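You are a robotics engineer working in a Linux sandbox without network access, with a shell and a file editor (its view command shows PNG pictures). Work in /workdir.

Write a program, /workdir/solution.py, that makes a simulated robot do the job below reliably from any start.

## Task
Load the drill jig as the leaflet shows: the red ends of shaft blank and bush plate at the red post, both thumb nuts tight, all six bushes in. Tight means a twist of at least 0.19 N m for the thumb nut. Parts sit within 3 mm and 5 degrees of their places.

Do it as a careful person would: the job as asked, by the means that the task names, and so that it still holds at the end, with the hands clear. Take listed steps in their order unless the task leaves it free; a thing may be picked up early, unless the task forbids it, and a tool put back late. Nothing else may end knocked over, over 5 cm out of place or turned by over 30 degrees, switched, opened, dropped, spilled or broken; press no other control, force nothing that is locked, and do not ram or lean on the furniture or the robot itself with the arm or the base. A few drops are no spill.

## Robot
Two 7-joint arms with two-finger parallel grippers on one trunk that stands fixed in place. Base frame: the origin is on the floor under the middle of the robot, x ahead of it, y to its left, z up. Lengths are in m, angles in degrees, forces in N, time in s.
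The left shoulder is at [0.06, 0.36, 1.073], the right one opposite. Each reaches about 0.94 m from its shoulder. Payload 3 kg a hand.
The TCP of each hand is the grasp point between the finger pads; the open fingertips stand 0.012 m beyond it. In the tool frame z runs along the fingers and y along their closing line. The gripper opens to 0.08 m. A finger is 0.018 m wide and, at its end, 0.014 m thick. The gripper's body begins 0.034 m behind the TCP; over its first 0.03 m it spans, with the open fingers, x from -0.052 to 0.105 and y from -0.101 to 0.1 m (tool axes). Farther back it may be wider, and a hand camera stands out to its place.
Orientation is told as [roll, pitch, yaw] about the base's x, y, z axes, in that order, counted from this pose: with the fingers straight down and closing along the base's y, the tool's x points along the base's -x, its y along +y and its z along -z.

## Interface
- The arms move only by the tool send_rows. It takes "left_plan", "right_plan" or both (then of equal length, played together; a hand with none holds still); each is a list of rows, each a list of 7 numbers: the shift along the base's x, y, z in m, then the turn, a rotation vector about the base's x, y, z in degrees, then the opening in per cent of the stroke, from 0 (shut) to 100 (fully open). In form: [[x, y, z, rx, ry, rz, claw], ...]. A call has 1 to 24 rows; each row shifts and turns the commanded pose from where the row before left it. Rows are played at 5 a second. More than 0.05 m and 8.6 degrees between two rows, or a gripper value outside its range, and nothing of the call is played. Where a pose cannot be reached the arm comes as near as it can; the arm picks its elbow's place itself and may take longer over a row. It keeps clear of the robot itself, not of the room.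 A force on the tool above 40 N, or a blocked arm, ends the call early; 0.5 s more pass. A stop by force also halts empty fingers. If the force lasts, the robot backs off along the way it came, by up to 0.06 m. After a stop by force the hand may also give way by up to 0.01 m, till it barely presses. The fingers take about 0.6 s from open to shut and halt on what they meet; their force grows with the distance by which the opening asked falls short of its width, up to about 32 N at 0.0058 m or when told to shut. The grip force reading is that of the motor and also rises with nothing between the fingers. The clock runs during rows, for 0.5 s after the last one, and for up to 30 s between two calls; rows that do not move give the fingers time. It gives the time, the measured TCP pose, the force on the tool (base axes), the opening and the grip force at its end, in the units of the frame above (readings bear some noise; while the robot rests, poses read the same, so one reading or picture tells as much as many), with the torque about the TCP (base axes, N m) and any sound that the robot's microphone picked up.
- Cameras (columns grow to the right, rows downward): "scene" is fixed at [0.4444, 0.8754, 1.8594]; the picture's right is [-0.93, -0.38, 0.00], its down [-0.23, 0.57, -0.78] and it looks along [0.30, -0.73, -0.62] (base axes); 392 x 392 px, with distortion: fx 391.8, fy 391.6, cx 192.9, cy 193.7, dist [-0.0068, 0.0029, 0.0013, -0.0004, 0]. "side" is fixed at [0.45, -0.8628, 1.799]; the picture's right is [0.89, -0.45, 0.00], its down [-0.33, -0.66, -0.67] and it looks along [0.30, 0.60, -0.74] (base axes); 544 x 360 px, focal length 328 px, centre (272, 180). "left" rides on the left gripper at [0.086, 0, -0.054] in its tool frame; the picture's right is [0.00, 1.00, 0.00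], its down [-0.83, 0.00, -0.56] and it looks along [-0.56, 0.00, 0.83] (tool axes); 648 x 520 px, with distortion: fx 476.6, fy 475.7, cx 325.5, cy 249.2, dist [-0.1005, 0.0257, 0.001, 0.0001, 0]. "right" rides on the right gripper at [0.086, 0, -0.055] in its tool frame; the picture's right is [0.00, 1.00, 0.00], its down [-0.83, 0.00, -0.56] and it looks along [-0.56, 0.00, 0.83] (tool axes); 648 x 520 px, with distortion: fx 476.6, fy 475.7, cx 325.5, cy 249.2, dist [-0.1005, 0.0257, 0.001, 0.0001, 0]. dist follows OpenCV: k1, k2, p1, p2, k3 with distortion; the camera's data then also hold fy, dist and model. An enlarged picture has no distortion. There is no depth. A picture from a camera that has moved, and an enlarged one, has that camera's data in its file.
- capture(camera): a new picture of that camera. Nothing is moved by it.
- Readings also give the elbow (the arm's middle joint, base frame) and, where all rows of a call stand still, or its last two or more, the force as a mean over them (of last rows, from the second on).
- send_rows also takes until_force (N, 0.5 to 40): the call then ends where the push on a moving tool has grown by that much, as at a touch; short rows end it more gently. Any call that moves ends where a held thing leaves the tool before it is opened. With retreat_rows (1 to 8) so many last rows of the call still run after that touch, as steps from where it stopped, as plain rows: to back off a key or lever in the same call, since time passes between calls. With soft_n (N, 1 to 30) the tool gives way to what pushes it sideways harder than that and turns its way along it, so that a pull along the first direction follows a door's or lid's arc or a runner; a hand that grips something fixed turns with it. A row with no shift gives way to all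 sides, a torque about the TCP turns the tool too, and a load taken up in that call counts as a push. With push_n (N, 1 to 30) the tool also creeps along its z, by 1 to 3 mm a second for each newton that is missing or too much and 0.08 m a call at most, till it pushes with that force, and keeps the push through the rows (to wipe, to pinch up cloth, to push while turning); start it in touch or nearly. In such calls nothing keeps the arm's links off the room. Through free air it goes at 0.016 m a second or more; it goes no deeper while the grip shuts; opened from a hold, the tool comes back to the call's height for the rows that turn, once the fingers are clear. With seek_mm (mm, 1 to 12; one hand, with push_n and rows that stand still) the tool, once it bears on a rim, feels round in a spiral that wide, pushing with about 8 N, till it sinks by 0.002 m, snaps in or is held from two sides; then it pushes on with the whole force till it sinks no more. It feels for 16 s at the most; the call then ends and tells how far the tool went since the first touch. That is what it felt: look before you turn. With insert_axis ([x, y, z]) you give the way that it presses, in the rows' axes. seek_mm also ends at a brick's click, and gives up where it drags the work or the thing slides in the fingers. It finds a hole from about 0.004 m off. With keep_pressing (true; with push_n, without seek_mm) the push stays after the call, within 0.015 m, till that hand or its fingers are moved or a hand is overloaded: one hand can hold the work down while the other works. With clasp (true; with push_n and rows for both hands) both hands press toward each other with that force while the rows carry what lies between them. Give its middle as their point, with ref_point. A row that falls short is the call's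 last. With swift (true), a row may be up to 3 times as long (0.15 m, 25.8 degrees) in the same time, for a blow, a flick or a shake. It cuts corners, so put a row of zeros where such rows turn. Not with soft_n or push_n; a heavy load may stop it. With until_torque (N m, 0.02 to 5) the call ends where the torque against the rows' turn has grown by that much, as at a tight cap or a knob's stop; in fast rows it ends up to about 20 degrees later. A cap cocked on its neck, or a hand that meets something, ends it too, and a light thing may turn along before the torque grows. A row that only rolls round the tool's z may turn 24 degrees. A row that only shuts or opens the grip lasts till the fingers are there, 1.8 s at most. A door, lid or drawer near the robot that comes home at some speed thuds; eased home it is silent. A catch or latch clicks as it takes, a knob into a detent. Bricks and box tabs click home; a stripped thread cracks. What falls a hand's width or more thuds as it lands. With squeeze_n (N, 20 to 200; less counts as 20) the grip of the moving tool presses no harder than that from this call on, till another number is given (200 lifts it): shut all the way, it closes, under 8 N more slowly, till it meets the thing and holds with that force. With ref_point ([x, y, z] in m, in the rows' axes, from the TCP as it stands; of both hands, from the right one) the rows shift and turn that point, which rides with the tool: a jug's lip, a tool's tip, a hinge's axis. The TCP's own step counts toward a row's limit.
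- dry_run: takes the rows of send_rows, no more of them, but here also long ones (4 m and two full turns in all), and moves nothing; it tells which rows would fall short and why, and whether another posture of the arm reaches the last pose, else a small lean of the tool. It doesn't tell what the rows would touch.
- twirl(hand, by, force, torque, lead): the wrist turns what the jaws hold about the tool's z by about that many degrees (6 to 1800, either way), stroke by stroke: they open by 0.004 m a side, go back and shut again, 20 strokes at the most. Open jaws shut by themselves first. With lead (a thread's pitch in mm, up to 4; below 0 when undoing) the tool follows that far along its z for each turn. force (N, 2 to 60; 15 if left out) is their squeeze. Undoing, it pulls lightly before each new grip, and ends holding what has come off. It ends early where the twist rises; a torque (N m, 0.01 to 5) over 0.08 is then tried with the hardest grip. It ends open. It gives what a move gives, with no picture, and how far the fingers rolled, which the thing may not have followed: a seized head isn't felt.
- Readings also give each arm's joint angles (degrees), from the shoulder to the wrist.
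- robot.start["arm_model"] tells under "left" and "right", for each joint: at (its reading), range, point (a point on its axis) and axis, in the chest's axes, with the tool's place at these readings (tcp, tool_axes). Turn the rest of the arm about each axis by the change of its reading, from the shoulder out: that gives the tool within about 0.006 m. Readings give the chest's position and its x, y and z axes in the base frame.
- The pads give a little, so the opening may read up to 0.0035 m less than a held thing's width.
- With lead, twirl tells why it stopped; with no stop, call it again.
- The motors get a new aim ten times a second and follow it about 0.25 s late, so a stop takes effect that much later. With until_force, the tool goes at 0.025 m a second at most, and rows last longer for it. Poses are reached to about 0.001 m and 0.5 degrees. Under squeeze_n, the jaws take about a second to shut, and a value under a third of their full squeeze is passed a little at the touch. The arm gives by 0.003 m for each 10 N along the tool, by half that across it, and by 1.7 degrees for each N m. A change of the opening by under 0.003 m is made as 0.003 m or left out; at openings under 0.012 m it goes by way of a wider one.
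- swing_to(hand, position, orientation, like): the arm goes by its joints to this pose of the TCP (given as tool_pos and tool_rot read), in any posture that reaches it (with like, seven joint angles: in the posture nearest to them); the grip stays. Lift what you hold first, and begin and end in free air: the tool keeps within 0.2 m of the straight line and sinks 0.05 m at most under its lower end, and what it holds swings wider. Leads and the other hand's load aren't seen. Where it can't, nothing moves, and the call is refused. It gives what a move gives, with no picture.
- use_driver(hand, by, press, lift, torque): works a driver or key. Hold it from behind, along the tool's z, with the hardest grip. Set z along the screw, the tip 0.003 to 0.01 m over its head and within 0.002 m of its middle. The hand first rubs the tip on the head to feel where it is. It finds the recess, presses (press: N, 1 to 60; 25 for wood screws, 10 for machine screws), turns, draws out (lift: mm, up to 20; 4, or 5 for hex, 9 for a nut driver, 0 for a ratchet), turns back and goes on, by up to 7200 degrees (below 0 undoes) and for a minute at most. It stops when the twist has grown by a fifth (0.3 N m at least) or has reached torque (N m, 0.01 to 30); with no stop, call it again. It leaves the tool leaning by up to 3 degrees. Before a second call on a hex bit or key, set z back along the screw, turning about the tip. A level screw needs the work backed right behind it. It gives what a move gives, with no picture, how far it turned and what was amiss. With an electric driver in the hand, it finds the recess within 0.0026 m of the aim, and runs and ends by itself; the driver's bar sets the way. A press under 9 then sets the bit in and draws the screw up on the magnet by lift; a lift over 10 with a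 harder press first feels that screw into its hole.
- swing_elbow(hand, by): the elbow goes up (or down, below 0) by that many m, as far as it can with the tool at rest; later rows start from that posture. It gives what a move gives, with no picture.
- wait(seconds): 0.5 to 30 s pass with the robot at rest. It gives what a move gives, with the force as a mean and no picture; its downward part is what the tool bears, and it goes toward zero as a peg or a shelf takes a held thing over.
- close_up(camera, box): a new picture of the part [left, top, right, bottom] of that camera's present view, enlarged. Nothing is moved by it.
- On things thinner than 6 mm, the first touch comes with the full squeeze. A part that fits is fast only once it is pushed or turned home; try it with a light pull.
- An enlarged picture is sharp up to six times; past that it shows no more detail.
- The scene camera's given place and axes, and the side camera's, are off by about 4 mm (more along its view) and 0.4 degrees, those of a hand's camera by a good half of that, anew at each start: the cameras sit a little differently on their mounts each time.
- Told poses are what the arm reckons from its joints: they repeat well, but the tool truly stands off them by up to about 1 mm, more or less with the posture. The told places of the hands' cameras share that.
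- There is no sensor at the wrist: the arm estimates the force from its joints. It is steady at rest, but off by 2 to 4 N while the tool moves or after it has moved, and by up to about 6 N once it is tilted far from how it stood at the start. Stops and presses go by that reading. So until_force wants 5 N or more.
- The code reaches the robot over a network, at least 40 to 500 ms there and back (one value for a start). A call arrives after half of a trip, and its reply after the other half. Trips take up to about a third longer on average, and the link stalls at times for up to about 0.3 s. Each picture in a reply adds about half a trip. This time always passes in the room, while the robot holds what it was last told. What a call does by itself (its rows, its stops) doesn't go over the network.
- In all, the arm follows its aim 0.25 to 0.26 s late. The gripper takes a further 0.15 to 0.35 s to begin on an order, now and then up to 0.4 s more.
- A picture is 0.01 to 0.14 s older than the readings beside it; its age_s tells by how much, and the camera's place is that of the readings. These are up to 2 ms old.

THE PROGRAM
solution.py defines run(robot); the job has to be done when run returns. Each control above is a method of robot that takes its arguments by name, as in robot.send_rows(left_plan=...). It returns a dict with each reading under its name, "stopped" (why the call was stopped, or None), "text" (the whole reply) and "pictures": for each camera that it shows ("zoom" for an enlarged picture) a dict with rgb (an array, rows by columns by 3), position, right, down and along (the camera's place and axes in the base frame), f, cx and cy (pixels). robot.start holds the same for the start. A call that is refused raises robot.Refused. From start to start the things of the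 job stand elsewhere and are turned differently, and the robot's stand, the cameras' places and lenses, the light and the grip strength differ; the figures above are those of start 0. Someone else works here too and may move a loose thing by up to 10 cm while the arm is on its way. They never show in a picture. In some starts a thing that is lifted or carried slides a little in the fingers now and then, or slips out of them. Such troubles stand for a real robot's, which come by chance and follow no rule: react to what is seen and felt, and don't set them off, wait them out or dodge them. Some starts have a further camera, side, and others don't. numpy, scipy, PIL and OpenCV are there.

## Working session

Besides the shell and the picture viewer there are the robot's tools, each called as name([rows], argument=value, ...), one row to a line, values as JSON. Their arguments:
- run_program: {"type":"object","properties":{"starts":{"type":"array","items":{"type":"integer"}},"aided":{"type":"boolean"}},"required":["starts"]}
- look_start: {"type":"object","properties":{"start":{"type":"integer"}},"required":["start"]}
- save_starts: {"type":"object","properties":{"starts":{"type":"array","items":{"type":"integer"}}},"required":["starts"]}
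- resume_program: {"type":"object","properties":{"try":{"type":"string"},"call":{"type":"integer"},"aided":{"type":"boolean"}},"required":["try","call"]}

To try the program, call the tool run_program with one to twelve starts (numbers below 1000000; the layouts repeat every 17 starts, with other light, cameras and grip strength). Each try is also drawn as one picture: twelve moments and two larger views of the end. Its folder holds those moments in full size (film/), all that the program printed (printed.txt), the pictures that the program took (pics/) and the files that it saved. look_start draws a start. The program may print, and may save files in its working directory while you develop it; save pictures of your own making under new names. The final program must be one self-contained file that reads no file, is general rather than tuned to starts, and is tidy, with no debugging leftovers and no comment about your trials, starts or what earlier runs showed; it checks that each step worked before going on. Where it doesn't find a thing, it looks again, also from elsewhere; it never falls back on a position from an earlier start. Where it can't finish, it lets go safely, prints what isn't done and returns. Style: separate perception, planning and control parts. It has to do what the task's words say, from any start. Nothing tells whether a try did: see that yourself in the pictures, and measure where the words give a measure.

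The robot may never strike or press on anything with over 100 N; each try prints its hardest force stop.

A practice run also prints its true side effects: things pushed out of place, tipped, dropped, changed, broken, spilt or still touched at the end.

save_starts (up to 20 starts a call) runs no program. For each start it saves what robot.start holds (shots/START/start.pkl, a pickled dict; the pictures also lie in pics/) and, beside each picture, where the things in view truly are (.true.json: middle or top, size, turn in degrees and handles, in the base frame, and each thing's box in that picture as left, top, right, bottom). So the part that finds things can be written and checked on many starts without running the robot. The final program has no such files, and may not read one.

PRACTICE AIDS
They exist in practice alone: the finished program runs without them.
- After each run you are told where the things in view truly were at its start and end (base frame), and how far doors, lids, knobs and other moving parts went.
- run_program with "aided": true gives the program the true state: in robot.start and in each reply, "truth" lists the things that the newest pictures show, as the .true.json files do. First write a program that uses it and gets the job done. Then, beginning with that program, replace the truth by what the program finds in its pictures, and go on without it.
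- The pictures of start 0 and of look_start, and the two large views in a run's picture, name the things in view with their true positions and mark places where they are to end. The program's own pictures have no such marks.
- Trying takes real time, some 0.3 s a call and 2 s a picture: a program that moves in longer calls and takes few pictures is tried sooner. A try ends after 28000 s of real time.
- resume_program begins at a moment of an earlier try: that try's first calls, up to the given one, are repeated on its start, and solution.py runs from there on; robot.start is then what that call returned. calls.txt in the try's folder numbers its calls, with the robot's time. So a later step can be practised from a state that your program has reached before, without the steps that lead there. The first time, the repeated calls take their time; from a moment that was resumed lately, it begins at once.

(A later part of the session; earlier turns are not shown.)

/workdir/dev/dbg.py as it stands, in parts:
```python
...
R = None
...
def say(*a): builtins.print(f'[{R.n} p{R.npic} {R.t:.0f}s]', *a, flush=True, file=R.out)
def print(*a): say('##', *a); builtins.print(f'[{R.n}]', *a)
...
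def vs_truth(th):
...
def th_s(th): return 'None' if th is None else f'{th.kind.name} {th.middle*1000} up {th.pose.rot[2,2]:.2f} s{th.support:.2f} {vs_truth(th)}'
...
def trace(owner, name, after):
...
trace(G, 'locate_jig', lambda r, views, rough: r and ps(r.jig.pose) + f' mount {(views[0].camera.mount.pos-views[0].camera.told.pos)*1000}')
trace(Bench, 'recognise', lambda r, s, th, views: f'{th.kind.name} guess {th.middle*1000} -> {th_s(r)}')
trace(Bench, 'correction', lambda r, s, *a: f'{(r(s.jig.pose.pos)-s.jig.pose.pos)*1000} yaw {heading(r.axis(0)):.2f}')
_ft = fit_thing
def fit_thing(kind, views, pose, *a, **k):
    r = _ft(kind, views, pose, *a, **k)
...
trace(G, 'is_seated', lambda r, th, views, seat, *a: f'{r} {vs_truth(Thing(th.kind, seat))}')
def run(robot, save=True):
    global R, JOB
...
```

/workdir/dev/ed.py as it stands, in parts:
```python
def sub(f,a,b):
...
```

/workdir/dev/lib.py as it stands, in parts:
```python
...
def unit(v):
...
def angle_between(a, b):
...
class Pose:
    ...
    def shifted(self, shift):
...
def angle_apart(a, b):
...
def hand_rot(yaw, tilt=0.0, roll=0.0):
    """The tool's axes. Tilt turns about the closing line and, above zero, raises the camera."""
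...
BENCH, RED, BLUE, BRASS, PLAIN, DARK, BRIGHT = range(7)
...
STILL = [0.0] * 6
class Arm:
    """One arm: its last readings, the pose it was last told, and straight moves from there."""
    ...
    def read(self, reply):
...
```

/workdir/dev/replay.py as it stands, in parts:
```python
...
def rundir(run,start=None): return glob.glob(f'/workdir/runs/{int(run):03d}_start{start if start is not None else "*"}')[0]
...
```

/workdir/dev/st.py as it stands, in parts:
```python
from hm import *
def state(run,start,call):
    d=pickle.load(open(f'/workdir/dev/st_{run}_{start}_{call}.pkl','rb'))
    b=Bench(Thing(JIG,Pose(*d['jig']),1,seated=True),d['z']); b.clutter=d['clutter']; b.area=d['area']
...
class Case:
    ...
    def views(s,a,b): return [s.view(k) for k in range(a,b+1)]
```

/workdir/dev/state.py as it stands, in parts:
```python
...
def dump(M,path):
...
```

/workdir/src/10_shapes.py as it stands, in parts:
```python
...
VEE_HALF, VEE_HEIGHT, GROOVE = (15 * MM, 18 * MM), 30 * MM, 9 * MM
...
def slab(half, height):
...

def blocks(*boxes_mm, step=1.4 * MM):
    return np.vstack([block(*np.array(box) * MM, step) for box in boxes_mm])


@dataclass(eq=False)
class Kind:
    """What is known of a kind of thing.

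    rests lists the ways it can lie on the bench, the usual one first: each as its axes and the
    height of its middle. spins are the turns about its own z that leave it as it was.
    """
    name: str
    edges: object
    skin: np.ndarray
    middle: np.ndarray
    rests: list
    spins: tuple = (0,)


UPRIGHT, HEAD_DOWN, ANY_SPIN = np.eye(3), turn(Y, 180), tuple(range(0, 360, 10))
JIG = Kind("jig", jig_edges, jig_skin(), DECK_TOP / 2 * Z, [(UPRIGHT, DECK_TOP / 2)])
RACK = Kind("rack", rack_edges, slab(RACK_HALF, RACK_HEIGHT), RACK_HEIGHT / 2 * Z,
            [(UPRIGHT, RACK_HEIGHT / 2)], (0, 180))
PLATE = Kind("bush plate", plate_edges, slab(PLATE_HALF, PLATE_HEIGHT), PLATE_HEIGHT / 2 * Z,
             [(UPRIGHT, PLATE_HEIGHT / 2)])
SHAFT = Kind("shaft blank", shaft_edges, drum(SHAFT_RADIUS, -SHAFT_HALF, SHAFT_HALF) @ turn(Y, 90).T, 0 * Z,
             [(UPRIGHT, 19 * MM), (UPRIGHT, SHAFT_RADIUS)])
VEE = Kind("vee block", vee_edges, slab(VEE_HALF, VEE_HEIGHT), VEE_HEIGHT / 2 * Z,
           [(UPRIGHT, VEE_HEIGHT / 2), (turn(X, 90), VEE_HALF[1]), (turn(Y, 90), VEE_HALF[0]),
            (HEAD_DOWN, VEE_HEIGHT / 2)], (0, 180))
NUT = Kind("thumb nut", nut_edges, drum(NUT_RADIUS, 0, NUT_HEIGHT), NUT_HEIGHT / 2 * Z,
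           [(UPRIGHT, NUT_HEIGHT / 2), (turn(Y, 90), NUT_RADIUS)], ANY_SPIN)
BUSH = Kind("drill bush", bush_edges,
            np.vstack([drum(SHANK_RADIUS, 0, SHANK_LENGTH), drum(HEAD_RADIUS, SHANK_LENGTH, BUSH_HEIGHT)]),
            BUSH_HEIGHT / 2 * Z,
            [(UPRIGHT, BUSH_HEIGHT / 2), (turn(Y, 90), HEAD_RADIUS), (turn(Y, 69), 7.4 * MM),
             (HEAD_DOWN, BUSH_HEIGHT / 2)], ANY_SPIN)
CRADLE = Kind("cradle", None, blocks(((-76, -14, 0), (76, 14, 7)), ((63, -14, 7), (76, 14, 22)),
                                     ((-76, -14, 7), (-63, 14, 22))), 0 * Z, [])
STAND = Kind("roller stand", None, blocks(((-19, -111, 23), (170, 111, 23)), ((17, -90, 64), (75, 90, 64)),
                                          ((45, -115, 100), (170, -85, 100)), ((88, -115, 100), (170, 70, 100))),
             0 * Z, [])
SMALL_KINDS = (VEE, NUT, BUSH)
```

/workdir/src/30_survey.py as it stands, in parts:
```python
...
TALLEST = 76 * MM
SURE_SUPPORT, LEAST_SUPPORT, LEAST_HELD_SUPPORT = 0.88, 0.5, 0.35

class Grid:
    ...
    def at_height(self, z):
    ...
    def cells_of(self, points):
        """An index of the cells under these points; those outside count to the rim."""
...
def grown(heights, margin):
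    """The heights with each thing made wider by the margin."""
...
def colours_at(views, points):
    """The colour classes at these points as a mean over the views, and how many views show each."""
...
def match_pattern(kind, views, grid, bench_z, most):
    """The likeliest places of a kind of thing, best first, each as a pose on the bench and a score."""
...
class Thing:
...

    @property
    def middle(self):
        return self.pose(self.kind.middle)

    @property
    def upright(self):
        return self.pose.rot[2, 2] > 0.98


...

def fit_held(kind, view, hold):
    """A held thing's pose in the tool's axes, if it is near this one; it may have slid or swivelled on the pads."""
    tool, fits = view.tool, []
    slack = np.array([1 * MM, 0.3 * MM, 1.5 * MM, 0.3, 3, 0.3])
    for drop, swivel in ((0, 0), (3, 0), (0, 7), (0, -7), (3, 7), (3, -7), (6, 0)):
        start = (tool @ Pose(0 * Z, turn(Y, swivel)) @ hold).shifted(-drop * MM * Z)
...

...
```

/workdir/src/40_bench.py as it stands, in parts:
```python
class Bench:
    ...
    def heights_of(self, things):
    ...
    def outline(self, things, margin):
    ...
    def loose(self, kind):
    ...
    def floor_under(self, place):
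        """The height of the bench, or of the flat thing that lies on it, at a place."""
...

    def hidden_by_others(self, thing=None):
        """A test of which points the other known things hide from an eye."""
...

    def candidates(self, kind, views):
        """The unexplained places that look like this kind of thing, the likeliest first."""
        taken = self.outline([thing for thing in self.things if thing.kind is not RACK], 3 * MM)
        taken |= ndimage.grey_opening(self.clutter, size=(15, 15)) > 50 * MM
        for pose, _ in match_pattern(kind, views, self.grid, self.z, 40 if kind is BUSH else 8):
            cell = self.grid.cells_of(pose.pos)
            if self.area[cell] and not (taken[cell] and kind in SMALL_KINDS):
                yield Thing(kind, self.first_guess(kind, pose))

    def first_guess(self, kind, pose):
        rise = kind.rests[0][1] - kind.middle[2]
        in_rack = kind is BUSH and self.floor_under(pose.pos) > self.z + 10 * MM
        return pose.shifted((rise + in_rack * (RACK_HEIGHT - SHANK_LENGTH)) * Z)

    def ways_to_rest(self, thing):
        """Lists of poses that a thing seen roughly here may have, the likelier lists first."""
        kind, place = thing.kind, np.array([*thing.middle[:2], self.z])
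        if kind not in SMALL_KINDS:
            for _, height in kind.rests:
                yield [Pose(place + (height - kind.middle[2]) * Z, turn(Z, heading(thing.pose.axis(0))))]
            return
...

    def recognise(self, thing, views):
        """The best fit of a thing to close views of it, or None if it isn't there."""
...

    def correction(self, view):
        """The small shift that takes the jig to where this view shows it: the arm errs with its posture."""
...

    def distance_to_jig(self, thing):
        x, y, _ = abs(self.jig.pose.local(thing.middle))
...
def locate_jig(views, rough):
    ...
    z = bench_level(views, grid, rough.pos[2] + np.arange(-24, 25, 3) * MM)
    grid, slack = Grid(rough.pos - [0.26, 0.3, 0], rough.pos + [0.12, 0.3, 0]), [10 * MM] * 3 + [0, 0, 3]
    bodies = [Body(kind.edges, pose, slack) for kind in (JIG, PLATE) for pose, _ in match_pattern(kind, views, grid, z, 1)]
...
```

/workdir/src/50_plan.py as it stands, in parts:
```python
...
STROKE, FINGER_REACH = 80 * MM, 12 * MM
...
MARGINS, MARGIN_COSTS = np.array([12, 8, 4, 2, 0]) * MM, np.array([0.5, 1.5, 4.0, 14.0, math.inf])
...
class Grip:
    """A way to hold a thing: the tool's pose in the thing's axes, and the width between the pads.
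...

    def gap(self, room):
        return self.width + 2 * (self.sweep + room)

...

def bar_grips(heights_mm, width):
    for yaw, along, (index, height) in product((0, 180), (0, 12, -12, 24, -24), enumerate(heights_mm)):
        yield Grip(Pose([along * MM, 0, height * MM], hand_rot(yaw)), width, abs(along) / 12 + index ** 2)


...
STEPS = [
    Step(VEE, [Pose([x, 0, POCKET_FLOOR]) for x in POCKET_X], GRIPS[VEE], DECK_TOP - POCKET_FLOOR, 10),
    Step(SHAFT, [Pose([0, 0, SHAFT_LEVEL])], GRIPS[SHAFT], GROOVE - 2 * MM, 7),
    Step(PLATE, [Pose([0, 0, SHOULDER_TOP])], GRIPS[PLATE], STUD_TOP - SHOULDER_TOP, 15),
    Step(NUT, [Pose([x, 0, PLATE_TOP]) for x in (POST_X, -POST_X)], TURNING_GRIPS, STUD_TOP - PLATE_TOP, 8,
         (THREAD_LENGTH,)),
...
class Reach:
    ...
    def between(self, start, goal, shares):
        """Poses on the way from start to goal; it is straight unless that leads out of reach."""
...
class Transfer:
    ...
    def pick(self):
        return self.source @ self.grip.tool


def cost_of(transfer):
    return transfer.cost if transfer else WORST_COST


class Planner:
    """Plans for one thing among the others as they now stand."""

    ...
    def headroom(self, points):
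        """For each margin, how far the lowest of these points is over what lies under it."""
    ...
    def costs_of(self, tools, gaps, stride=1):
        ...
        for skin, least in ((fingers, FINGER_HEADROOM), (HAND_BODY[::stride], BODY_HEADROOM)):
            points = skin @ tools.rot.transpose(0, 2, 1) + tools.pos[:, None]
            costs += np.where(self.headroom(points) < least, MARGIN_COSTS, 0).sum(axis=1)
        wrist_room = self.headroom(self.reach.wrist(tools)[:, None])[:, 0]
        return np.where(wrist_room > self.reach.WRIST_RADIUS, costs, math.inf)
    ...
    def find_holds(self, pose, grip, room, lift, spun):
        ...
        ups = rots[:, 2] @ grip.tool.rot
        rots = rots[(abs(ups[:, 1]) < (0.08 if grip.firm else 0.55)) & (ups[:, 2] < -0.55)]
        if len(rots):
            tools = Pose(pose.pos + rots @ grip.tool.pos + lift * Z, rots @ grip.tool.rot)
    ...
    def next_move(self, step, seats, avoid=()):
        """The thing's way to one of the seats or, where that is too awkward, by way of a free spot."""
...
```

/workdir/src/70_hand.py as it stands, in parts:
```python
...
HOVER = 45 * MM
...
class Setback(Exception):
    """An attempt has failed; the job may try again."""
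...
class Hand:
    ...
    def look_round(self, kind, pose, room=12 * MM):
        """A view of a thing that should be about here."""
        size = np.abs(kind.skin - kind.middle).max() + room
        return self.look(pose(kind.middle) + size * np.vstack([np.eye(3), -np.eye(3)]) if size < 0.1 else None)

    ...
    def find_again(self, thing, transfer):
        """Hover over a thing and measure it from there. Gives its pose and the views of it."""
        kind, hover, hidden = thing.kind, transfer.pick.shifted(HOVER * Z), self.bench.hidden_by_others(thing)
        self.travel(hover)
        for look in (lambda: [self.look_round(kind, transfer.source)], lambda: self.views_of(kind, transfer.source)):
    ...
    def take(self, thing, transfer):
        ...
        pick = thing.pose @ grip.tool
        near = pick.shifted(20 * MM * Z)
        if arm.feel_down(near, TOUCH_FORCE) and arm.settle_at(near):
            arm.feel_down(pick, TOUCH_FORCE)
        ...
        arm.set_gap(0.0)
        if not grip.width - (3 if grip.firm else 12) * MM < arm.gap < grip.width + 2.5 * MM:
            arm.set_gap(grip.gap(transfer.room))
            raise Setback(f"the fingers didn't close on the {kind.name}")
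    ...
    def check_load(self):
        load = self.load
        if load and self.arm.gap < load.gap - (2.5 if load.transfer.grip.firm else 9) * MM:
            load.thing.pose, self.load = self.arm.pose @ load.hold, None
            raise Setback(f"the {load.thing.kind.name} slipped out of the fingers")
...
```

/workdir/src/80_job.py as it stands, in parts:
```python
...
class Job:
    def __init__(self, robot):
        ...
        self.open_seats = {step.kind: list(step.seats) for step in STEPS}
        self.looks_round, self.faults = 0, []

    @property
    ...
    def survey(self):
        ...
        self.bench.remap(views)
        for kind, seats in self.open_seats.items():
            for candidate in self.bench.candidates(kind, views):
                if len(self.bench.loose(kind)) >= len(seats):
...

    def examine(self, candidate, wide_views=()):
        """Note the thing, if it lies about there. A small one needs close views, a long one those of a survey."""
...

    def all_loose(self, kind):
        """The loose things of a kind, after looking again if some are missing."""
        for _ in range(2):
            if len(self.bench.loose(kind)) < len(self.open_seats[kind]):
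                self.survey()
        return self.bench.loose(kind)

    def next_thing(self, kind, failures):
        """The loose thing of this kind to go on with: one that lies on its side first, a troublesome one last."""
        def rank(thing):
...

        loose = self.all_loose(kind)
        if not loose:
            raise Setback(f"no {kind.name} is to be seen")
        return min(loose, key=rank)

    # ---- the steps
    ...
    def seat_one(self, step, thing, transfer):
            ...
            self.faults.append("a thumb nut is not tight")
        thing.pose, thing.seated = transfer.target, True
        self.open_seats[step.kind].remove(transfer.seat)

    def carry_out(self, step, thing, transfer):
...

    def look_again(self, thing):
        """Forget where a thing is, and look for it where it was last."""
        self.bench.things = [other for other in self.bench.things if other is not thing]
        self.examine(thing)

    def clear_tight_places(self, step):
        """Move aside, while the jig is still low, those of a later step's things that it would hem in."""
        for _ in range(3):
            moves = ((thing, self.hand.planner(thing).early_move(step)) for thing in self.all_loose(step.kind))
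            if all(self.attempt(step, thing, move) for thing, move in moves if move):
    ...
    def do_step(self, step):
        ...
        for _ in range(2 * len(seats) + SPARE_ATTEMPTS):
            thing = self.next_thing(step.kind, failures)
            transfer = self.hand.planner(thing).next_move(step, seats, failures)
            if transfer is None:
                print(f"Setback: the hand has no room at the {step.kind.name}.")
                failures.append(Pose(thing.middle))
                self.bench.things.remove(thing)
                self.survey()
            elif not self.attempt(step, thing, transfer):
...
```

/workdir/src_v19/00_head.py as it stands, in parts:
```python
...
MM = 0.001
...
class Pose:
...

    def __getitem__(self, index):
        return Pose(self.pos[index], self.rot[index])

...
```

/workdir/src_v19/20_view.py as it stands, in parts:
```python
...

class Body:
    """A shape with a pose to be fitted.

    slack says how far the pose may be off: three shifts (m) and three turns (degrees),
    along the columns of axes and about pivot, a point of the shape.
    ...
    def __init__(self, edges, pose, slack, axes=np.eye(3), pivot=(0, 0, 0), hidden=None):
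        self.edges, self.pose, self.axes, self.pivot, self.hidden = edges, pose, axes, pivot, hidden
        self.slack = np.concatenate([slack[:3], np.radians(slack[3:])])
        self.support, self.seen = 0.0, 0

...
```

```bash
cd /workdir && cp -r src src_v20 && cd dev && python3 - <<'E'
from ed import *
sub('00_head.py','''    def __getitem__(self, index):
''','''    def each(self, points):
        """The points as each pose of a stack carries them."""
        return points @ self.rot.transpose(0, 2, 1) + self.pos[:, None]

    def __getitem__(self, index):
''')
sub('50_plan.py','''            points = skin @ tools.rot.transpose(0, 2, 1) + tools.pos[:, None]
            costs += np.where(self.headroom(points) < least, MARGIN_COSTS, 0).sum(axis=1)
''','''            costs += np.where(self.headroom(tools.each(skin)) < least, MARGIN_COSTS, 0).sum(axis=1)
''')
sub('10_shapes.py','''def blocks(*boxes_mm''','''def vee_skin():
    points = slab(VEE_HALF, VEE_HEIGHT)
    points[:, 2] = np.minimum(points[:, 2], VEE_HEIGHT - GROOVE + np.abs(points[:, 1]))
    return points


def blocks(*boxes_mm''')
sub('10_shapes.py','''VEE = Kind("vee block", vee_edges, slab(VEE_HALF, VEE_HEIGHT), VEE''','''VEE = Kind("vee block", vee_edges, vee_skin(), VEE''')
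sub('30_survey.py','''@dataclass(eq=False)
class Thing:''','''@dataclass
class Looks:
    """How a kind of part is told from other things, whichever way it lies.

    It is spotted by its mark, a blob of that colour and radius round a point in its own axes.
    A fit counts if it has the least share of the right colours and the least support.
    """
    colour: int
    mark_colour: int
    mark: np.ndarray
    radius: float
    least_share: float
    least_support: float


LOOKS = {
    VEE: Looks(DARK, DARK, VEE.middle, 11 * MM, 0.5, 0.65),
    NUT: Looks(BRASS, BRASS, NUT.middle, 6 * MM, 0.25, 0.6),
    BUSH: Looks(PLAIN, BRIGHT, BUSH.middle, 5 * MM, 0.4, 0.63),
    SHAFT: Looks(PLAIN, RED, 110 * MM * X, 4 * MM, 0.3, 0.42),
    PLATE: Looks(BLUE, RED, PLATE.middle + 104 * MM * X, 6 * MM, 0.3, 0.45),
}


def few_points(kind, count=80):
    return np.random.default_rng(0).choice(kind.skin, count)


def colour_share(kind, poses, views):
    """For each of a stack of poses, how much of the thing the views would show in its own colours."""
    looks, points = LOOKS[kind], few_points(kind)
    colours, _ = colours_at(views, poses.each(points - np.clip(points - kind.middle, -1 * MM, 1 * MM)))
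    if kind in SMALL_KINDS:
        return colours[..., looks.colour].mean(axis=1)
    marked = abs(points[:, 0] - looks.mark[0]) < 12 * MM
    return colours[:, ~marked, looks.colour].mean(axis=1) * colours[:, marked, looks.mark_colour].mean(axis=1)


def mark_spots(kind, views, grid, bench_z, floors, most=8):
    """The places over these floors where the views agree best on a blob like the kind's mark."""
    looks, heights = LOOKS[kind], np.arange(2, 90, 3) * MM
    space = np.dstack([colours_at(views, grid.at_height(bench_z + height))[0][..., looks.mark_colour]
                       for height in heights])
    free, size = heights > floors[..., None], looks.radius / np.array([grid.cell, grid.cell, 3 * MM])
    score = ndimage.gaussian_filter(space * free, 0.6 * size) - ndimage.gaussian_filter(space, 2 * size)
    peaks = np.argwhere((score == ndimage.maximum_filter(score, 7)) & (score > 0.12) & free)
    peaks = sorted(peaks, key=lambda peak: -score[tuple(peak)])[:most]
    return [np.array([*grid.places[i, j], bench_z + heights[k]]) for i, j, k in peaks]


@dataclass(eq=False)
class Thing:''')
sub('30_survey.py','''    @property
    def upright(self):''','''    @property
    def mark(self):
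        return self.pose(LOOKS[self.kind].mark)

    @property
    def upright(self):''')
between('40_bench.py','    def candidates(self','    def first_guess(','''    def candidates(self, kind, views):
        """The unexplained places that look like this kind of thing: as it usually lies, then any other way."""
        tall = ndimage.grey_opening(self.clutter, size=(15, 15)) > 50 * MM
        taken = tall | self.outline([thing for thing in self.things if thing.kind is not RACK], 3 * MM)
        for pose, _ in match_pattern(kind, views, self.grid, self.z, 16 if kind is BUSH else 6):
            cell = self.grid.cells_of(pose.pos)
            if self.area[cell] and not (taken[cell] and kind in SMALL_KINDS):
                yield Thing(kind, self.first_guess(kind, pose))
        floors = grown(self.heights_of(self.things), 2 * MM) + 1 * MM
        floors[ndimage.binary_dilation(tall | ~self.area, iterations=4)] = math.inf
        for spot in mark_spots(kind, views, self.grid, self.z, floors):
            yield Thing(kind, Pose(spot - LOOKS[kind].mark))

''')
between('40_bench.py','    def recognise(self','    def correction(','''    def ways_to_fall(self, thing, views, draws):
        """Poses at random in which a thing with its mark about here could lie on or lean against the others."""
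        kind = thing.kind
        count, kept = (1000, 250) if kind in SMALL_KINDS else (20000, 80)
        leans = {VEE: (90, 180), SHAFT: (25, 0), PLATE: (20, 60)}.get(kind, (180, 0))
        rots = Rotation.from_euler("ZYX", draws.uniform(-1, 1, (count, 3)) * [180, *leans], degrees=True).as_matrix()
        poses = Pose(thing.mark + draws.normal(0, 4.5 * MM, (count, 3)) - rots @ LOOKS[kind].mark, rots)
        points = poses.each(few_points(kind))
        sunk = self.z + self.heights_of(self.things)[self.grid.cells_of(points)] - points[..., 2]
        poses.pos[:, 2] += np.quantile(sunk, 0.97, axis=1)
        shares = colour_share(kind, poses, views) if kind is not BUSH else np.zeros(count)
        return [poses[index] for index in np.argsort(-shares)[:kept]]

    def fits_of(self, kind, poses, views, **options):
        """The fits from these poses that have the kind's colours and don't sink into the bench, the best first."""
        hidden = self.hidden_by_others()
        fits = [fit_thing(kind, views, pose, hidden=hidden, **options) for pose in poses]
        fits = [fit for fit in fits if fit.support > 0.2 and fit.pose(kind.skin)[:, 2].min() > self.z - 3 * MM
                and colour_share(kind, fit.pose[None], views)[0] > LOOKS[kind].least_share]
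        return sorted(fits, key=support_of, reverse=True)

    def tumbled_fits(self, thing, views):
        """Fits that are free to lean any way: from many poses at random, then from more round the best."""
        kind, draws = thing.kind, np.random.default_rng(self.surveys)
        slack = np.array({SHAFT: (5, 5, 5, 0, 3, 3), PLATE: (5, 5, 5, 15, 3, 3)}.get(kind, (5, 5, 5, 15, 15, 15)))
        poses, fits = self.ways_to_fall(thing, views, draws), []
        for reaches_mm in ((7, 5, 3, 2, 1.2, 0.8, 0.5), (4, 3, 2, 1.2, 0.8, 0.5), (2, 1.2, 0.8, 0.5)):
            fits += self.fits_of(kind, poses, views, reaches_mm=reaches_mm, slack=slack)
            fits.sort(key=support_of, reverse=True)
            poses = [nudged(fit.pose, draws.normal(0, 0.5, 6) * in_si(slack), level_axes(fit.pose), fit.middle)
                     for fit in fits[:8] for _ in range(5)]
        return fits

    def recognise(self, thing, views):
        """The best fit to the views of a thing that was seen roughly here, or None if it isn't there."""
        kind, fits = thing.kind, []
        for poses in self.ways_to_rest(thing):
            fits += self.fits_of(kind, poses, views)
            if any(fit.support > LOOKS[kind].least_support + SURE_BY for fit in fits):
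                break
        else:
            to_beat = max(map(support_of, fits), default=0) + 0.08
            fits += [fit for fit in self.tumbled_fits(thing, views) if fit.support > to_beat]
        others = [other for other in self.things if other.kind is kind]
        fits = [fit for fit in fits if all(norm(other.middle - fit.middle) > 12 * MM for other in others)]
        return max((fit for fit in fits if fit.support > LOOKS[kind].least_support), key=support_of, default=None)

''')
sub('30_survey.py','SURE_SUPPORT, LEAST_SUPPORT, LEAST_HELD_SUPPORT = 0.88, 0.5, 0.35','SURE_BY, LEAST_SUPPORT, LEAST_HELD_SUPPORT = 0.2, 0.5, 0.35')
between('30_survey.py','def fit_thing(','def fit_held(','''def support_of(thing):
    return thing.support


def level_axes(pose):
    """Upright axes with the pose's heading."""
    return turn(Z, heading(pose.axis(0)))


def fit_thing(kind, views, pose, reaches_mm=(4, 3, 2, 1.2, 0.8, 0.5), slack=(5, 5, 1, 0, 0, 10), hidden=None):
    """The thing at the pose near this one that suits the views best."""
    body = Body(kind.edges, pose, slack, level_axes(pose), kind.middle, hidden)
    fit_bodies(views, [body], reaches_mm)
    return Thing(kind, body.pose, body.support if body.seen >= 12 else math.nan)


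''')
sub('30_survey.py','''    slack = np.array([1 * MM, 0.3 * MM, 1.5 * MM, 0.3, 3, 0.3])
''','''    slack = 1, 0.3, 1.5, 0.3, 3, 0.3
''')
sub('20_view.py','''    slack says how far the pose may be off: three shifts (m) and three turns (degrees),''','''    slack says how far the pose may be off: three shifts (mm) and three turns (degrees),''')
sub('20_view.py','''        self.slack = np.concatenate([slack[:3], np.radians(slack[3:])])
''','''        self.slack = in_si(slack)
''')
sub('20_view.py','''class Body:''','''def in_si(step):
    """Three shifts in mm and three turns in degrees, as metres and radians."""
    return np.array(step) * ([MM] * 3 + [math.pi / 180] * 3)


class Body:''')
sub('40_bench.py',"[10 * MM] * 3 + [0, 0, 3]","(10, 10, 10, 0, 0, 3)")
sub('40_bench.py',"yield [Pose(place + (height - kind.middle[2]) * Z, turn(Z, heading(thing.pose.axis(0))))]","yield [Pose(place + (height - kind.middle[2]) * Z, level_axes(thing.pose))]")
E
cd .. && python3 build.py dev/dbg.py && cd dev && cat > t36.py <<'E'
from st import *
import time
for case,kind,a,close,true in (((20,4,140),VEE,48,(61,62),(728,-318,819)),((20,11,122),VEE,44,(42,43),(666,-187,831)),((20,13,213),SHAFT,72,None,(602,-279,835)),((20,3,336),BUSH,79,(77,78),(701,-111,808)),((20,3,336),BUSH,79,(92,93),(569,64,809))):
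    c=Case(*case); b=c.b; V=c.views(a,a+12); true=np.array(true)*MM; t0=time.time()
    C=list(b.candidates(kind,V)); print(case,len(C),' '.join(str(np.round(t.mark*1000).astype(int)) for t in C),f'{time.time()-t0:.0f}s')
    aim=true if close else np.array([.626,-.383,.862])
    for t in C:
      if norm((t.mark-aim)[:2])<20*MM:
        t0=time.time(); W=c.views(*close) if close else V; r=b.recognise(t,W)
        print('   ',t.mark*1000,r and ((r.middle-true)*1000,r.support,colour_share(kind,r.pose[None],W)),f'{time.time()-t0:.0f}s',flush=True)
E
python3 t36.py
```

```text
(20, 4, 140) 10 [ 728 -318  814] [482  90 814] [ 734 -316  822] [ 504 -248  888] [508 -68 888] [504 100 861] [ 730 -556  888] [ 612 -572  888] [ 736 -576  852] [ 524 -554  888] 3s
    [ 728.12 -317.79  814.15] (array([0.84, 0.35, 0.34]), np.float64(0.8931750741839762), array([1.], dtype=float32)) 16s
    [ 734.12 -315.79  822.15] (array([0.81, 0.38, 0.11]), np.float64(0.884272997032641), array([0.99], dtype=float32)) 16s
(20, 11, 122) 10 [ 479 -420  814] [483  98 814] [ 503 -244  888] [ 609 -572  888] [505 -66 888] [503 106 858] [ 663 -194  834] [ 699 -574  855] [ 697 -556  888] [ 799 -496  855] 3s
    [ 663.49 -193.89  833.88] (array([-0.1 , -0.14, -0.03]), np.float64(0.9781818181818182), array([1.], dtype=float32)) 14s
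(20, 13, 213) 13 [ 740 -288  818] [ 598 -412  818] [747  -1 818] [738 -16 818] [491  82 818] [ 752 -518  858] [ 624 -376  861] [ 724 -518  888] [ 628 -392  864] [580 160 867] [496  84 810] [ 734 -292  816] [590 158 831] 10s
    [ 623.77 -375.69  861.15] (array([ 0.26, -0.06, -0.35]), np.float64(0.5322265625), array([0.86], dtype=float32)) 21s
    [ 627.77 -391.69  864.15] (array([ 0.26, -0.06, -0.39]), np.float64(0.5419921875), array([0.87], dtype=float32)) 21s
(20, 3, 336) 9 [571  60 808] [ 517 -190  887] [569  64 809] [543  68 809] [ 821 -320  854] [ 519 -318  887] [ 825 -388  875] [633  30 824] [599  68 812] 3s
(20, 3, 336) 9 [571  60 808] [ 517 -190  887] [569  64 809] [543  68 809] [ 821 -320  854] [ 519 -318  887] [ 825 -388  875] [633  30 824] [599  68 812] 3s
    [571.46  59.99 808.  ] None 10s
    [569.46  63.99 809.  ] None 11s
```

```bash
cd /workdir/dev && python3 - <<'E'
from ed import *
between('30_survey.py','def mark_spots(','@dataclass(eq=False)\nclass Thing:','''def mark_spots(kind, views, grid, bench_z, floors, ceilings, most=12):
    """The places between floors and ceilings where the views agree best on a blob like the kind's mark.

    A view that shows bare bench there speaks against it more than one that shows something else, which may hide it.
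    """
    looks, heights, layers = LOOKS[kind], np.arange(2, 90, 3) * MM, []
    for height in heights:
        colours, _ = colours_at(views, grid.at_height(bench_z + height))
        layers.append(2 * colours[..., looks.mark_colour] / (1 + colours[..., looks.mark_colour] + colours[..., BENCH]))
    space, size = np.dstack(layers), looks.radius / np.array([grid.cell, grid.cell, 3 * MM])
    free = (floors[..., None] < heights) & (heights < ceilings[..., None])
    score = ndimage.gaussian_filter(space * free, 0.6 * size, mode="constant") - ndimage.gaussian_filter(space, 2 * size)
    peaks = np.argwhere((score == ndimage.maximum_filter(score, 7)) & (score > 0.12) & free)
    peaks = sorted(peaks, key=lambda peak: -score[tuple(peak)])[:most]
    return [np.array([*grid.places[i, j], bench_z + heights[k]]) for i, j, k in peaks]


''')
between('40_bench.py','        floors = grown(self.heights_of(self.things), 2','    def first_guess(','''        known = self.heights_of(self.things)
        floors, ceilings = grown(known, 2 * MM) + 1 * MM, grown(known, 14 * MM) + kind.size + 5 * MM
        floors[ndimage.binary_dilation(tall | ~self.area, iterations=4)] = math.inf
        for spot in mark_spots(kind, views, self.grid, self.z, floors, ceilings):
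            yield Thing(kind, Pose(spot - LOOKS[kind].mark))

''')
sub('10_shapes.py','''    spins: tuple = (0,)
''','''    spins: tuple = (0,)

    @cached_property
    def size(self):
        """How far it reaches from its middle along any of its axes."""
        return np.abs(self.skin - self.middle).max()
''')
sub('70_hand.py','''        size = np.abs(kind.skin - kind.middle).max() + room
''','''        size = kind.size + room
''')
E
cd .. && python3 build.py dev/dbg.py && cd dev && sed -i 's/^    for t in C:/    for t in C*(len(sys.argv)>1):/' t36.py && python3 t36.py
```

```text
(20, 4, 140) 14 [ 728 -318  814] [482  90 814] [ 736 -314  813] [ 672 -290  849] [ 672 -162  828] [ 788 -410  831] [588   8 825] [ 676 -384  828] [656 -24 825] [ 796 -494  864] [658   8 825] [606 -22 828] [ 542 -170  831] [ 890 -294  813] 3s
(20, 11, 122) 14 [ 479 -420  814] [483  98 814] [ 673 -292  849] [ 659 -196  828] [ 805 -498  846] [ 787 -410  831] [587 -24 825] [587   6 825] [655 -24 825] [655   8 825] [ 677 -382  828] [ 801 -476  846] [ 539 -172  828] [571 138 810] 3s
(20, 13, 213) 17 [ 740 -288  818] [ 598 -412  818] [747  -1 818] [738 -16 818] [491  82 818] [ 752 -518  858] [578 156 873] [ 624 -374  861] [496  84 810] [ 628 -392  864] [ 734 -292  816] [590 158 831] [592 172 828] [498  82 855] [492 104 807] [492 130 804] [496 164 807] 10s
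(20, 3, 336) 13 [571  60 808] [633  30 824] [569  64 806] [543  68 806] [597  70 806] [ 825 -386  872] [743   6 824] [ 801 -534  866] [ 867 -344  830] [ 699 -108  809] [585 -42 830] [511  64 809] [585 -74 830] 3s
(20, 3, 336) 13 [571  60 808] [633  30 824] [569  64 806] [543  68 806] [597  70 806] [ 825 -386  872] [743   6 824] [ 801 -534  866] [ 867 -344  830] [ 699 -108  809] [585 -42 830] [511  64 809] [585 -74 830] 3s
```

```bash
cd /workdir/dev && python3 - <<'E'
from ed import *
sub('40_bench.py','''        floors[ndimage.binary_dilation(tall | ~self.area, iterations=4)] = math.inf
''','''        alike = self.outline([thing for thing in self.things if thing.kind is kind], 0)
        floors[ndimage.binary_dilation(tall | alike | ~self.area, iterations=3)] = math.inf
''')
sub('30_survey.py','floors, ceilings, most=12)','floors, ceilings, most=14)')
# planning
sub('50_plan.py','''        rots = rots[(abs(ups[:, 1]) < (0.08 if grip.firm else 0.55)) & (ups[:, 2] < -0.55)]
''','''        most_roll = 0.08 if grip.firm and len(self.spins) > 2 else 0.62
        rots = rots[(abs(ups[:, 1]) < most_roll) & (ups[:, 2] < -0.55)]
''')
sub('50_plan.py','''        return self.source @ self.grip.tool

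''','''        return self.source @ self.grip.tool

    @property
    def way_up(self):
        """The direction that the fingers come from: above, or along the faces of a thing that leans."""
        closing = self.pick.axis(1) * self.grip.firm
        return unit(Z - closing[2] * closing)

''')
sub('50_plan.py','''def bar_grips(heights_mm, width):
    for yaw, along, (index, height) in product((0, 180), (0, 12, -12, 24, -24), enumerate(heights_mm)):
        yield Grip(Pose([along * MM, 0, height * MM], hand_rot(yaw)), width, abs(along) / 12 + index ** 2)
''','''def bar_grips(heights_mm, width):
    for yaw, along, (index, height) in product((0, 180), range(-48, 49, 8), enumerate(heights_mm)):
        yield Grip(Pose([along * MM, 0, height * MM], hand_rot(yaw)), width, (along / 14) ** 2 + index ** 2)
''')
# hand
sub('70_hand.py','''        kind, hover, hidden = thing.kind, transfer.pick.shifted(HOVER * Z), self.bench.hidden_by_others(thing)
''','''        kind, hidden = thing.kind, self.bench.hidden_by_others(thing)
        hover = transfer.pick.shifted(HOVER * transfer.way_up)
''')
sub('70_hand.py','''        near = pick.shifted(20 * MM * Z)
''','''        near = pick.shifted(24 * MM * transfer.way_up)
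''')
sub('70_hand.py','''        if not grip.width - (3 if grip.firm else 12) * MM < arm.gap < grip.width + 2.5 * MM:
''','''        if not grip.least_gap < arm.gap < grip.width + 2.5 * MM:
''')
sub('70_hand.py','''        if load and self.arm.gap < load.gap - (2.5 if load.transfer.grip.firm else 9) * MM:
''','''        if load and self.arm.gap < load.transfer.grip.least_gap:
''')
sub('50_plan.py','''    def gap(self, room):
''','''    @property
    def least_gap(self):
        """With the fingers closer than this, the thing isn't held this way."""
        return self.width - 3.5 * MM if self.firm else 5 * MM

    def gap(self, room):
''')
# job
between('80_job.py','''        for kind, seats in self.open_seats.items():
            for candidate''','    def examine(','''        for kind in self.open_seats:
            if self.missing(kind):
                self.look_for(kind, views)
        self.bench.surveys += 1

    def missing(self, kind):
        return len(self.bench.loose(kind)) < len(self.open_seats[kind])

    def look_for(self, kind, views):
        """Examine the likely places in turn; if a thing of this kind was lost, those nearest to it first."""
        candidates = self.bench.candidates(kind, views)
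        if kind in self.lost_at:
            candidates = sorted(candidates, key=lambda candidate: norm((candidate.mark - self.lost_at[kind])[:2]))
        for candidate in candidates:
            self.examine(candidate, views)
            if not self.missing(kind):
                return

''')
sub('80_job.py','''        self.looks_round, self.faults = 0, []
''','''        self.looks_round, self.lost_at, self.faults = 0, {}, []
''')
between('80_job.py','    def all_loose(','    def next_thing(','')
sub('80_job.py','''        loose = self.all_loose(kind)
        if not loose:
            raise Setback(f"no {kind.name} is to be seen")
        return min(loose, key=rank)
''','''        for _ in range(2):
            if not self.bench.loose(kind):
                self.survey()
        if not self.bench.loose(kind):
            raise Setback(f"no {kind.name} is to be seen")
        return min(self.bench.loose(kind), key=rank)
''')
between('80_job.py','    def look_again(','    def clear_tight_places(','''    def look_again(self, thing):
        """Forget where a thing is, and look for it where it was last, then all round."""
        self.bench.things = [other for other in self.bench.things if other is not thing]
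        self.lost_at[thing.kind], known = thing.mark, len(self.bench.things)
        self.examine(thing)
        if len(self.bench.things) == known:
            self.survey()

''')
sub('80_job.py','for thing in self.all_loose(step.kind))','for thing in self.bench.loose(step.kind))')
sub('80_job.py','''            self.survey()
            for step in STEPS:
''','''            self.survey()
            if any(map(self.missing, self.open_seats)):
                self.survey()
            for step in STEPS:
''')
sub('80_job.py','''            thing = self.next_thing(step.kind, failures)
            transfer = self.hand.planner(thing).next_move(step, seats, failures)
            if transfer is None:
''','''            thing = self.next_thing(step.kind, failures)
            seat = self.bench.seat_of(thing, seats)
            transfer = None if seat else self.hand.planner(thing).next_move(step, seats, failures)
            if seat:
                self.note_seated(thing, seat)
            elif transfer is None:
''')
sub('80_job.py','''        thing.pose, thing.seated = transfer.target, True
        self.open_seats[step.kind].remove(transfer.seat)
''','''        self.note_seated(thing, transfer.seat)

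    def note_seated(self, thing, seat):
        thing.pose, thing.seated = self.bench.jig.pose @ seat, True
        self.open_seats[thing.kind].remove(seat)
''')
sub('40_bench.py','''    def distance_to_jig(''','''    def seat_of(self, thing, seats):
        """The seat that a thing has come to lie in, if any. A nut has yet to be tightened."""
        for seat, spin in product(seats, thing.kind.spins if thing.kind is not NUT else ()):
            pose = self.jig.pose @ seat @ Pose(0 * Z, turn(Z, spin))
            if norm(pose.pos - thing.pose.pos) < 1.5 * MM and angle_between(pose.axis(2), thing.pose.axis(2)) < 3:
                if thing.kind.spins is ANY_SPIN or angle_apart(pose, thing.pose) < 3:
                    return seat
        return None

    def distance_to_jig(''')
sub('40_bench.py','''        kind, place = thing.kind, np.array([*thing.middle[:2], self.z])
''','''        kind, place = thing.kind, np.array([*thing.middle[:2], self.z])
        seats = [self.jig.pose @ seat for step in STEPS if step.kind is kind for seat in step.seats]
        yield [seat for seat in seats if norm((seat(LOOKS[kind].mark) - thing.mark)[:2]) < 20 * MM]
''')
E
cat > drop.py <<'E'
import random
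DROP_P = {VEE: 0.6, SHAFT: 0.6, PLATE: 0.6, NUT: 0.4, BUSH: 0.25}
DROP_MOST = {VEE: 3, SHAFT: 2, PLATE: 2, NUT: 2, BUSH: 3}
class D: left = None; rnd = None; done = {}
_take = Hand.take
def take(s, thing, transfer):
    D.rnd = D.rnd or random.Random(int(abs(s.arm.pose.pos[0]) * 1e7) + DROP_SEED)
    k = thing.kind
    D.left = D.rnd.randint(3, 42) if D.rnd.random() < DROP_P[k] and D.done.get(k, 0) < DROP_MOST[k] else None
    return _take(s, thing, transfer)
Hand.take = take
_play = Arm.play
def play(s, rows, **o):
    load = s.side == 'right' and JOB.hand.load
    if not load or D.left is None or 'push_n' in o or s.opening > 0: return _play(s, rows, **o)
    if D.left >= len(rows): D.left -= len(rows); return _play(s, rows, **o)
    k, D.left = D.left, None
    while k > 20:
        _play(s, rows[:10], **o); rows, k = rows[10:], k - 10
    rows = (list(rows) + [STILL] * 3)[:k + 3]; wide = min(100, 100 * (load.gap + 5 * MM) / STROKE)
    s.read(s.robot.send_rows(right_plan=[[*map(float, r), 0.0 if i < k else wide] for i, r in enumerate(rows)], **o))
    s.read(s.robot.send_rows(right_plan=[STILL + [wide]] * 3 + [[0, 0, 0.012, 0, 0, 0, wide]] * 3 + [STILL + [0.0]] * 4))
    D.done[load.thing.kind] = D.done.get(load.thing.kind, 0) + 1
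    s.aim = s.pose; s.stopped = 'drop'
    say('DROP', load.thing.kind.name, (s.pose @ load.hold)(load.thing.kind.middle) * 1000, f'gap {s.gap*1000:.1f}')
    return False
Arm.play = play
DROP_SEED = 0
E
python3 - <<'E'
s=open('/workdir/dev/dbg.py').read()
s=s.replace("""f'{th.kind.name} guess {th.middle*1000} -> {th_s(r)}')""","""f'{th.kind.name} guess {th.mark*1000} -> {th_s(r)}' + (f' col {colour_share(r.kind, r.pose[None], views)[0]:.2f}' if r else ' ' + vs_truth(th)))
trace(Bench, 'remap', lambda r, s, views: f'{len(views)} views')""")
s=s.replace("""def run(robot, save=True):""","""_la = Job.look_for
def la(s, kind, views):
    if R.out:
        b = s.bench; c = s.hand.camera
        pickle.dump(dict(jig=(b.jig.pose.pos, b.jig.pose.rot), z=b.z, clutter=b.clutter, area=b.area, things=[(t.kind.name, t.pose.pos, t.pose.rot, t.seated) for t in b.things if t is not b.jig], mount=(c.mount.pos, c.mount.rot)), open(f'st_{R.n}.pkl', 'wb')) if b.surveys else None
    return _la(s, kind, views)
Job.look_for = la
def run(robot, save=True):""")
open('/workdir/dev/dbg.py','w').write(s)
s=open('/workdir/dev/st.py').read()
s=s.replace("""def state(run,start,call):
    d=pickle.load(open(f'/workdir/dev/st_{run}_{start}_{call}.pkl','rb'))""","""import os
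def stfile(run,start,call):
    f=f'/workdir/dev/st_{run}_{start}_{call}.pkl'
    return pickle.load(open(f if os.path.exists(f) else rundir(run,start)+f'/st_{call}.pkl','rb'))
def state(run,start,call):
    d=stfile(run,start,call)""").replace("""        d=pickle.load(open(f'/workdir/dev/st_{run}_{start}_{call}.pkl','rb'))""","""        d=stfile(run,start,call)""")
open('/workdir/dev/st.py','w').write(s)
E
cd .. && python3 build.py dev/dbg.py dev/drop.py && python3 dev/lint.py | tail -20; cat dev/p2.py | head -40
```

```text
undefined []
unused []
long [747, 989, 1002, 1003, 1360, 1622, 1639, 1657]
from util import *; import sys,time,pickle
KINDS={k.name:k for k in (JIG,RACK,PLATE,SHAFT,VEE,NUT,BUSH,CRADLE,STAND)}
def bench(s):
    d=pickle.load(open(f'/workdir/dev/bench{s}.pkl','rb'))
    b=Bench(Thing(JIG,Pose(*d['jig']),1,seated=True),d['z']); b.clutter=d['clutter']; b.area=d['area']
    b.things+=[Thing(KINDS[n],Pose(p,r),1) for n,p,r in d['things']]
    return b
R=Reach(np.array([.06,-.36,1.073]))
def desc(t):
    if t is None: return 'NONE'
    return 'c%.1f g%.1f sw%.0f seat %s room%.0f sh%.0f pick %s place %s'%(t.cost,t.grip.cost,t.grip.sweep*1000,t.seat and round(t.seat.pos[0]*1000),t.room*1000,t.short*1000,np.round(hand_angles(t.pick.rot)),np.round(hand_angles((t.target@t.grip.tool).rot)))
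def run(s):
    b=bench(s); J=b.jig.pose
    def say(tag,th,t,t0): print(f'{s-17} {tag} {th.kind.name:11s} at {np.round((th.middle-J.pos)*1000)[:2]} up {th.pose.rot[2,2]:.1f} {desc(t)} {time.time()-t0:.0f}s',flush=True)
    for step in STEPS[3:]:
        for th in b.loose(step.kind):
            t0=time.time(); t=Planner(b,R,th).early_move(step)
            if t: say('EARLY',th,t,t0); th.pose=t.target
    for step in STEPS:
        seats=list(step.seats)
        for th in sorted(b.loose(step.kind),key=lambda t:(t.upright,abs(J.local(t.middle)[1])+max(abs(J.local(t.middle)[0])-.15,0) if t.kind is not BUSH else -t.middle[2])):
            for k in range(3):
                t0=time.time(); t=Planner(b,R,th).next_move(step,seats)
                if t is None or t.cost>float(sys.argv[1]) or k or t.seat is None: say('',th,t,t0)
                if t is None: break
                th.pose=t.target
                if t.seat: th.seated=True; seats.remove(t.seat); break
if __name__=='__main__':
    for s in map(int,sys.argv[2:]): run(s+17)
```

```bash
cd /workdir/dev && python3 - <<'E'
from ed import *
between('40_bench.py','    def fits_of(','    def tumbled_fits(','''    def could_be(self, fit, views):
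        """Whether a fit has its kind's colours, and is neither sunk into the bench nor a known thing over again."""
        kind = fit.kind
        return (all(norm(other.middle - fit.middle) > 12 * MM for other in self.things if other.kind is kind)
                and fit.pose(kind.skin)[:, 2].min() > self.z - 3 * MM
                and colour_share(kind, fit.pose[None], views)[0] > LOOKS[kind].least_share)

    def fits_of(self, kind, poses, views, **options):
        hidden = self.hidden_by_others()
        fits = [fit_thing(kind, views, pose, hidden=hidden, **options) for pose in poses]
        return [fit for fit in fits if fit.support > 0.2 and self.could_be(fit, views)]

''')
between('40_bench.py','        others = [other for other in self.things if other.kind is kind]','        return max((fit for','')
sub('40_bench.py','''    def hidden_by_others(''','''    def fallen(self, thing):
        """The thing on the floor right under where it was."""
        height = self.floor_under(thing.middle) + thing.kind.rests[0][1]
        return Thing(thing.kind, thing.pose.shifted(min(height - thing.middle[2], 0) * Z))

    def hidden_by_others(''')
sub('80_job.py','''        self.examine(thing)
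        if len''','''        self.examine(self.bench.fallen(thing))
        if len''')
E
cd .. && python3 build.py dev/dbg.py dev/drop.py && python3 dev/lint.py | tail -20
```

```text
undefined []
unused []
long [747, 996, 1009, 1010, 1367, 1629, 1646, 1664]
```

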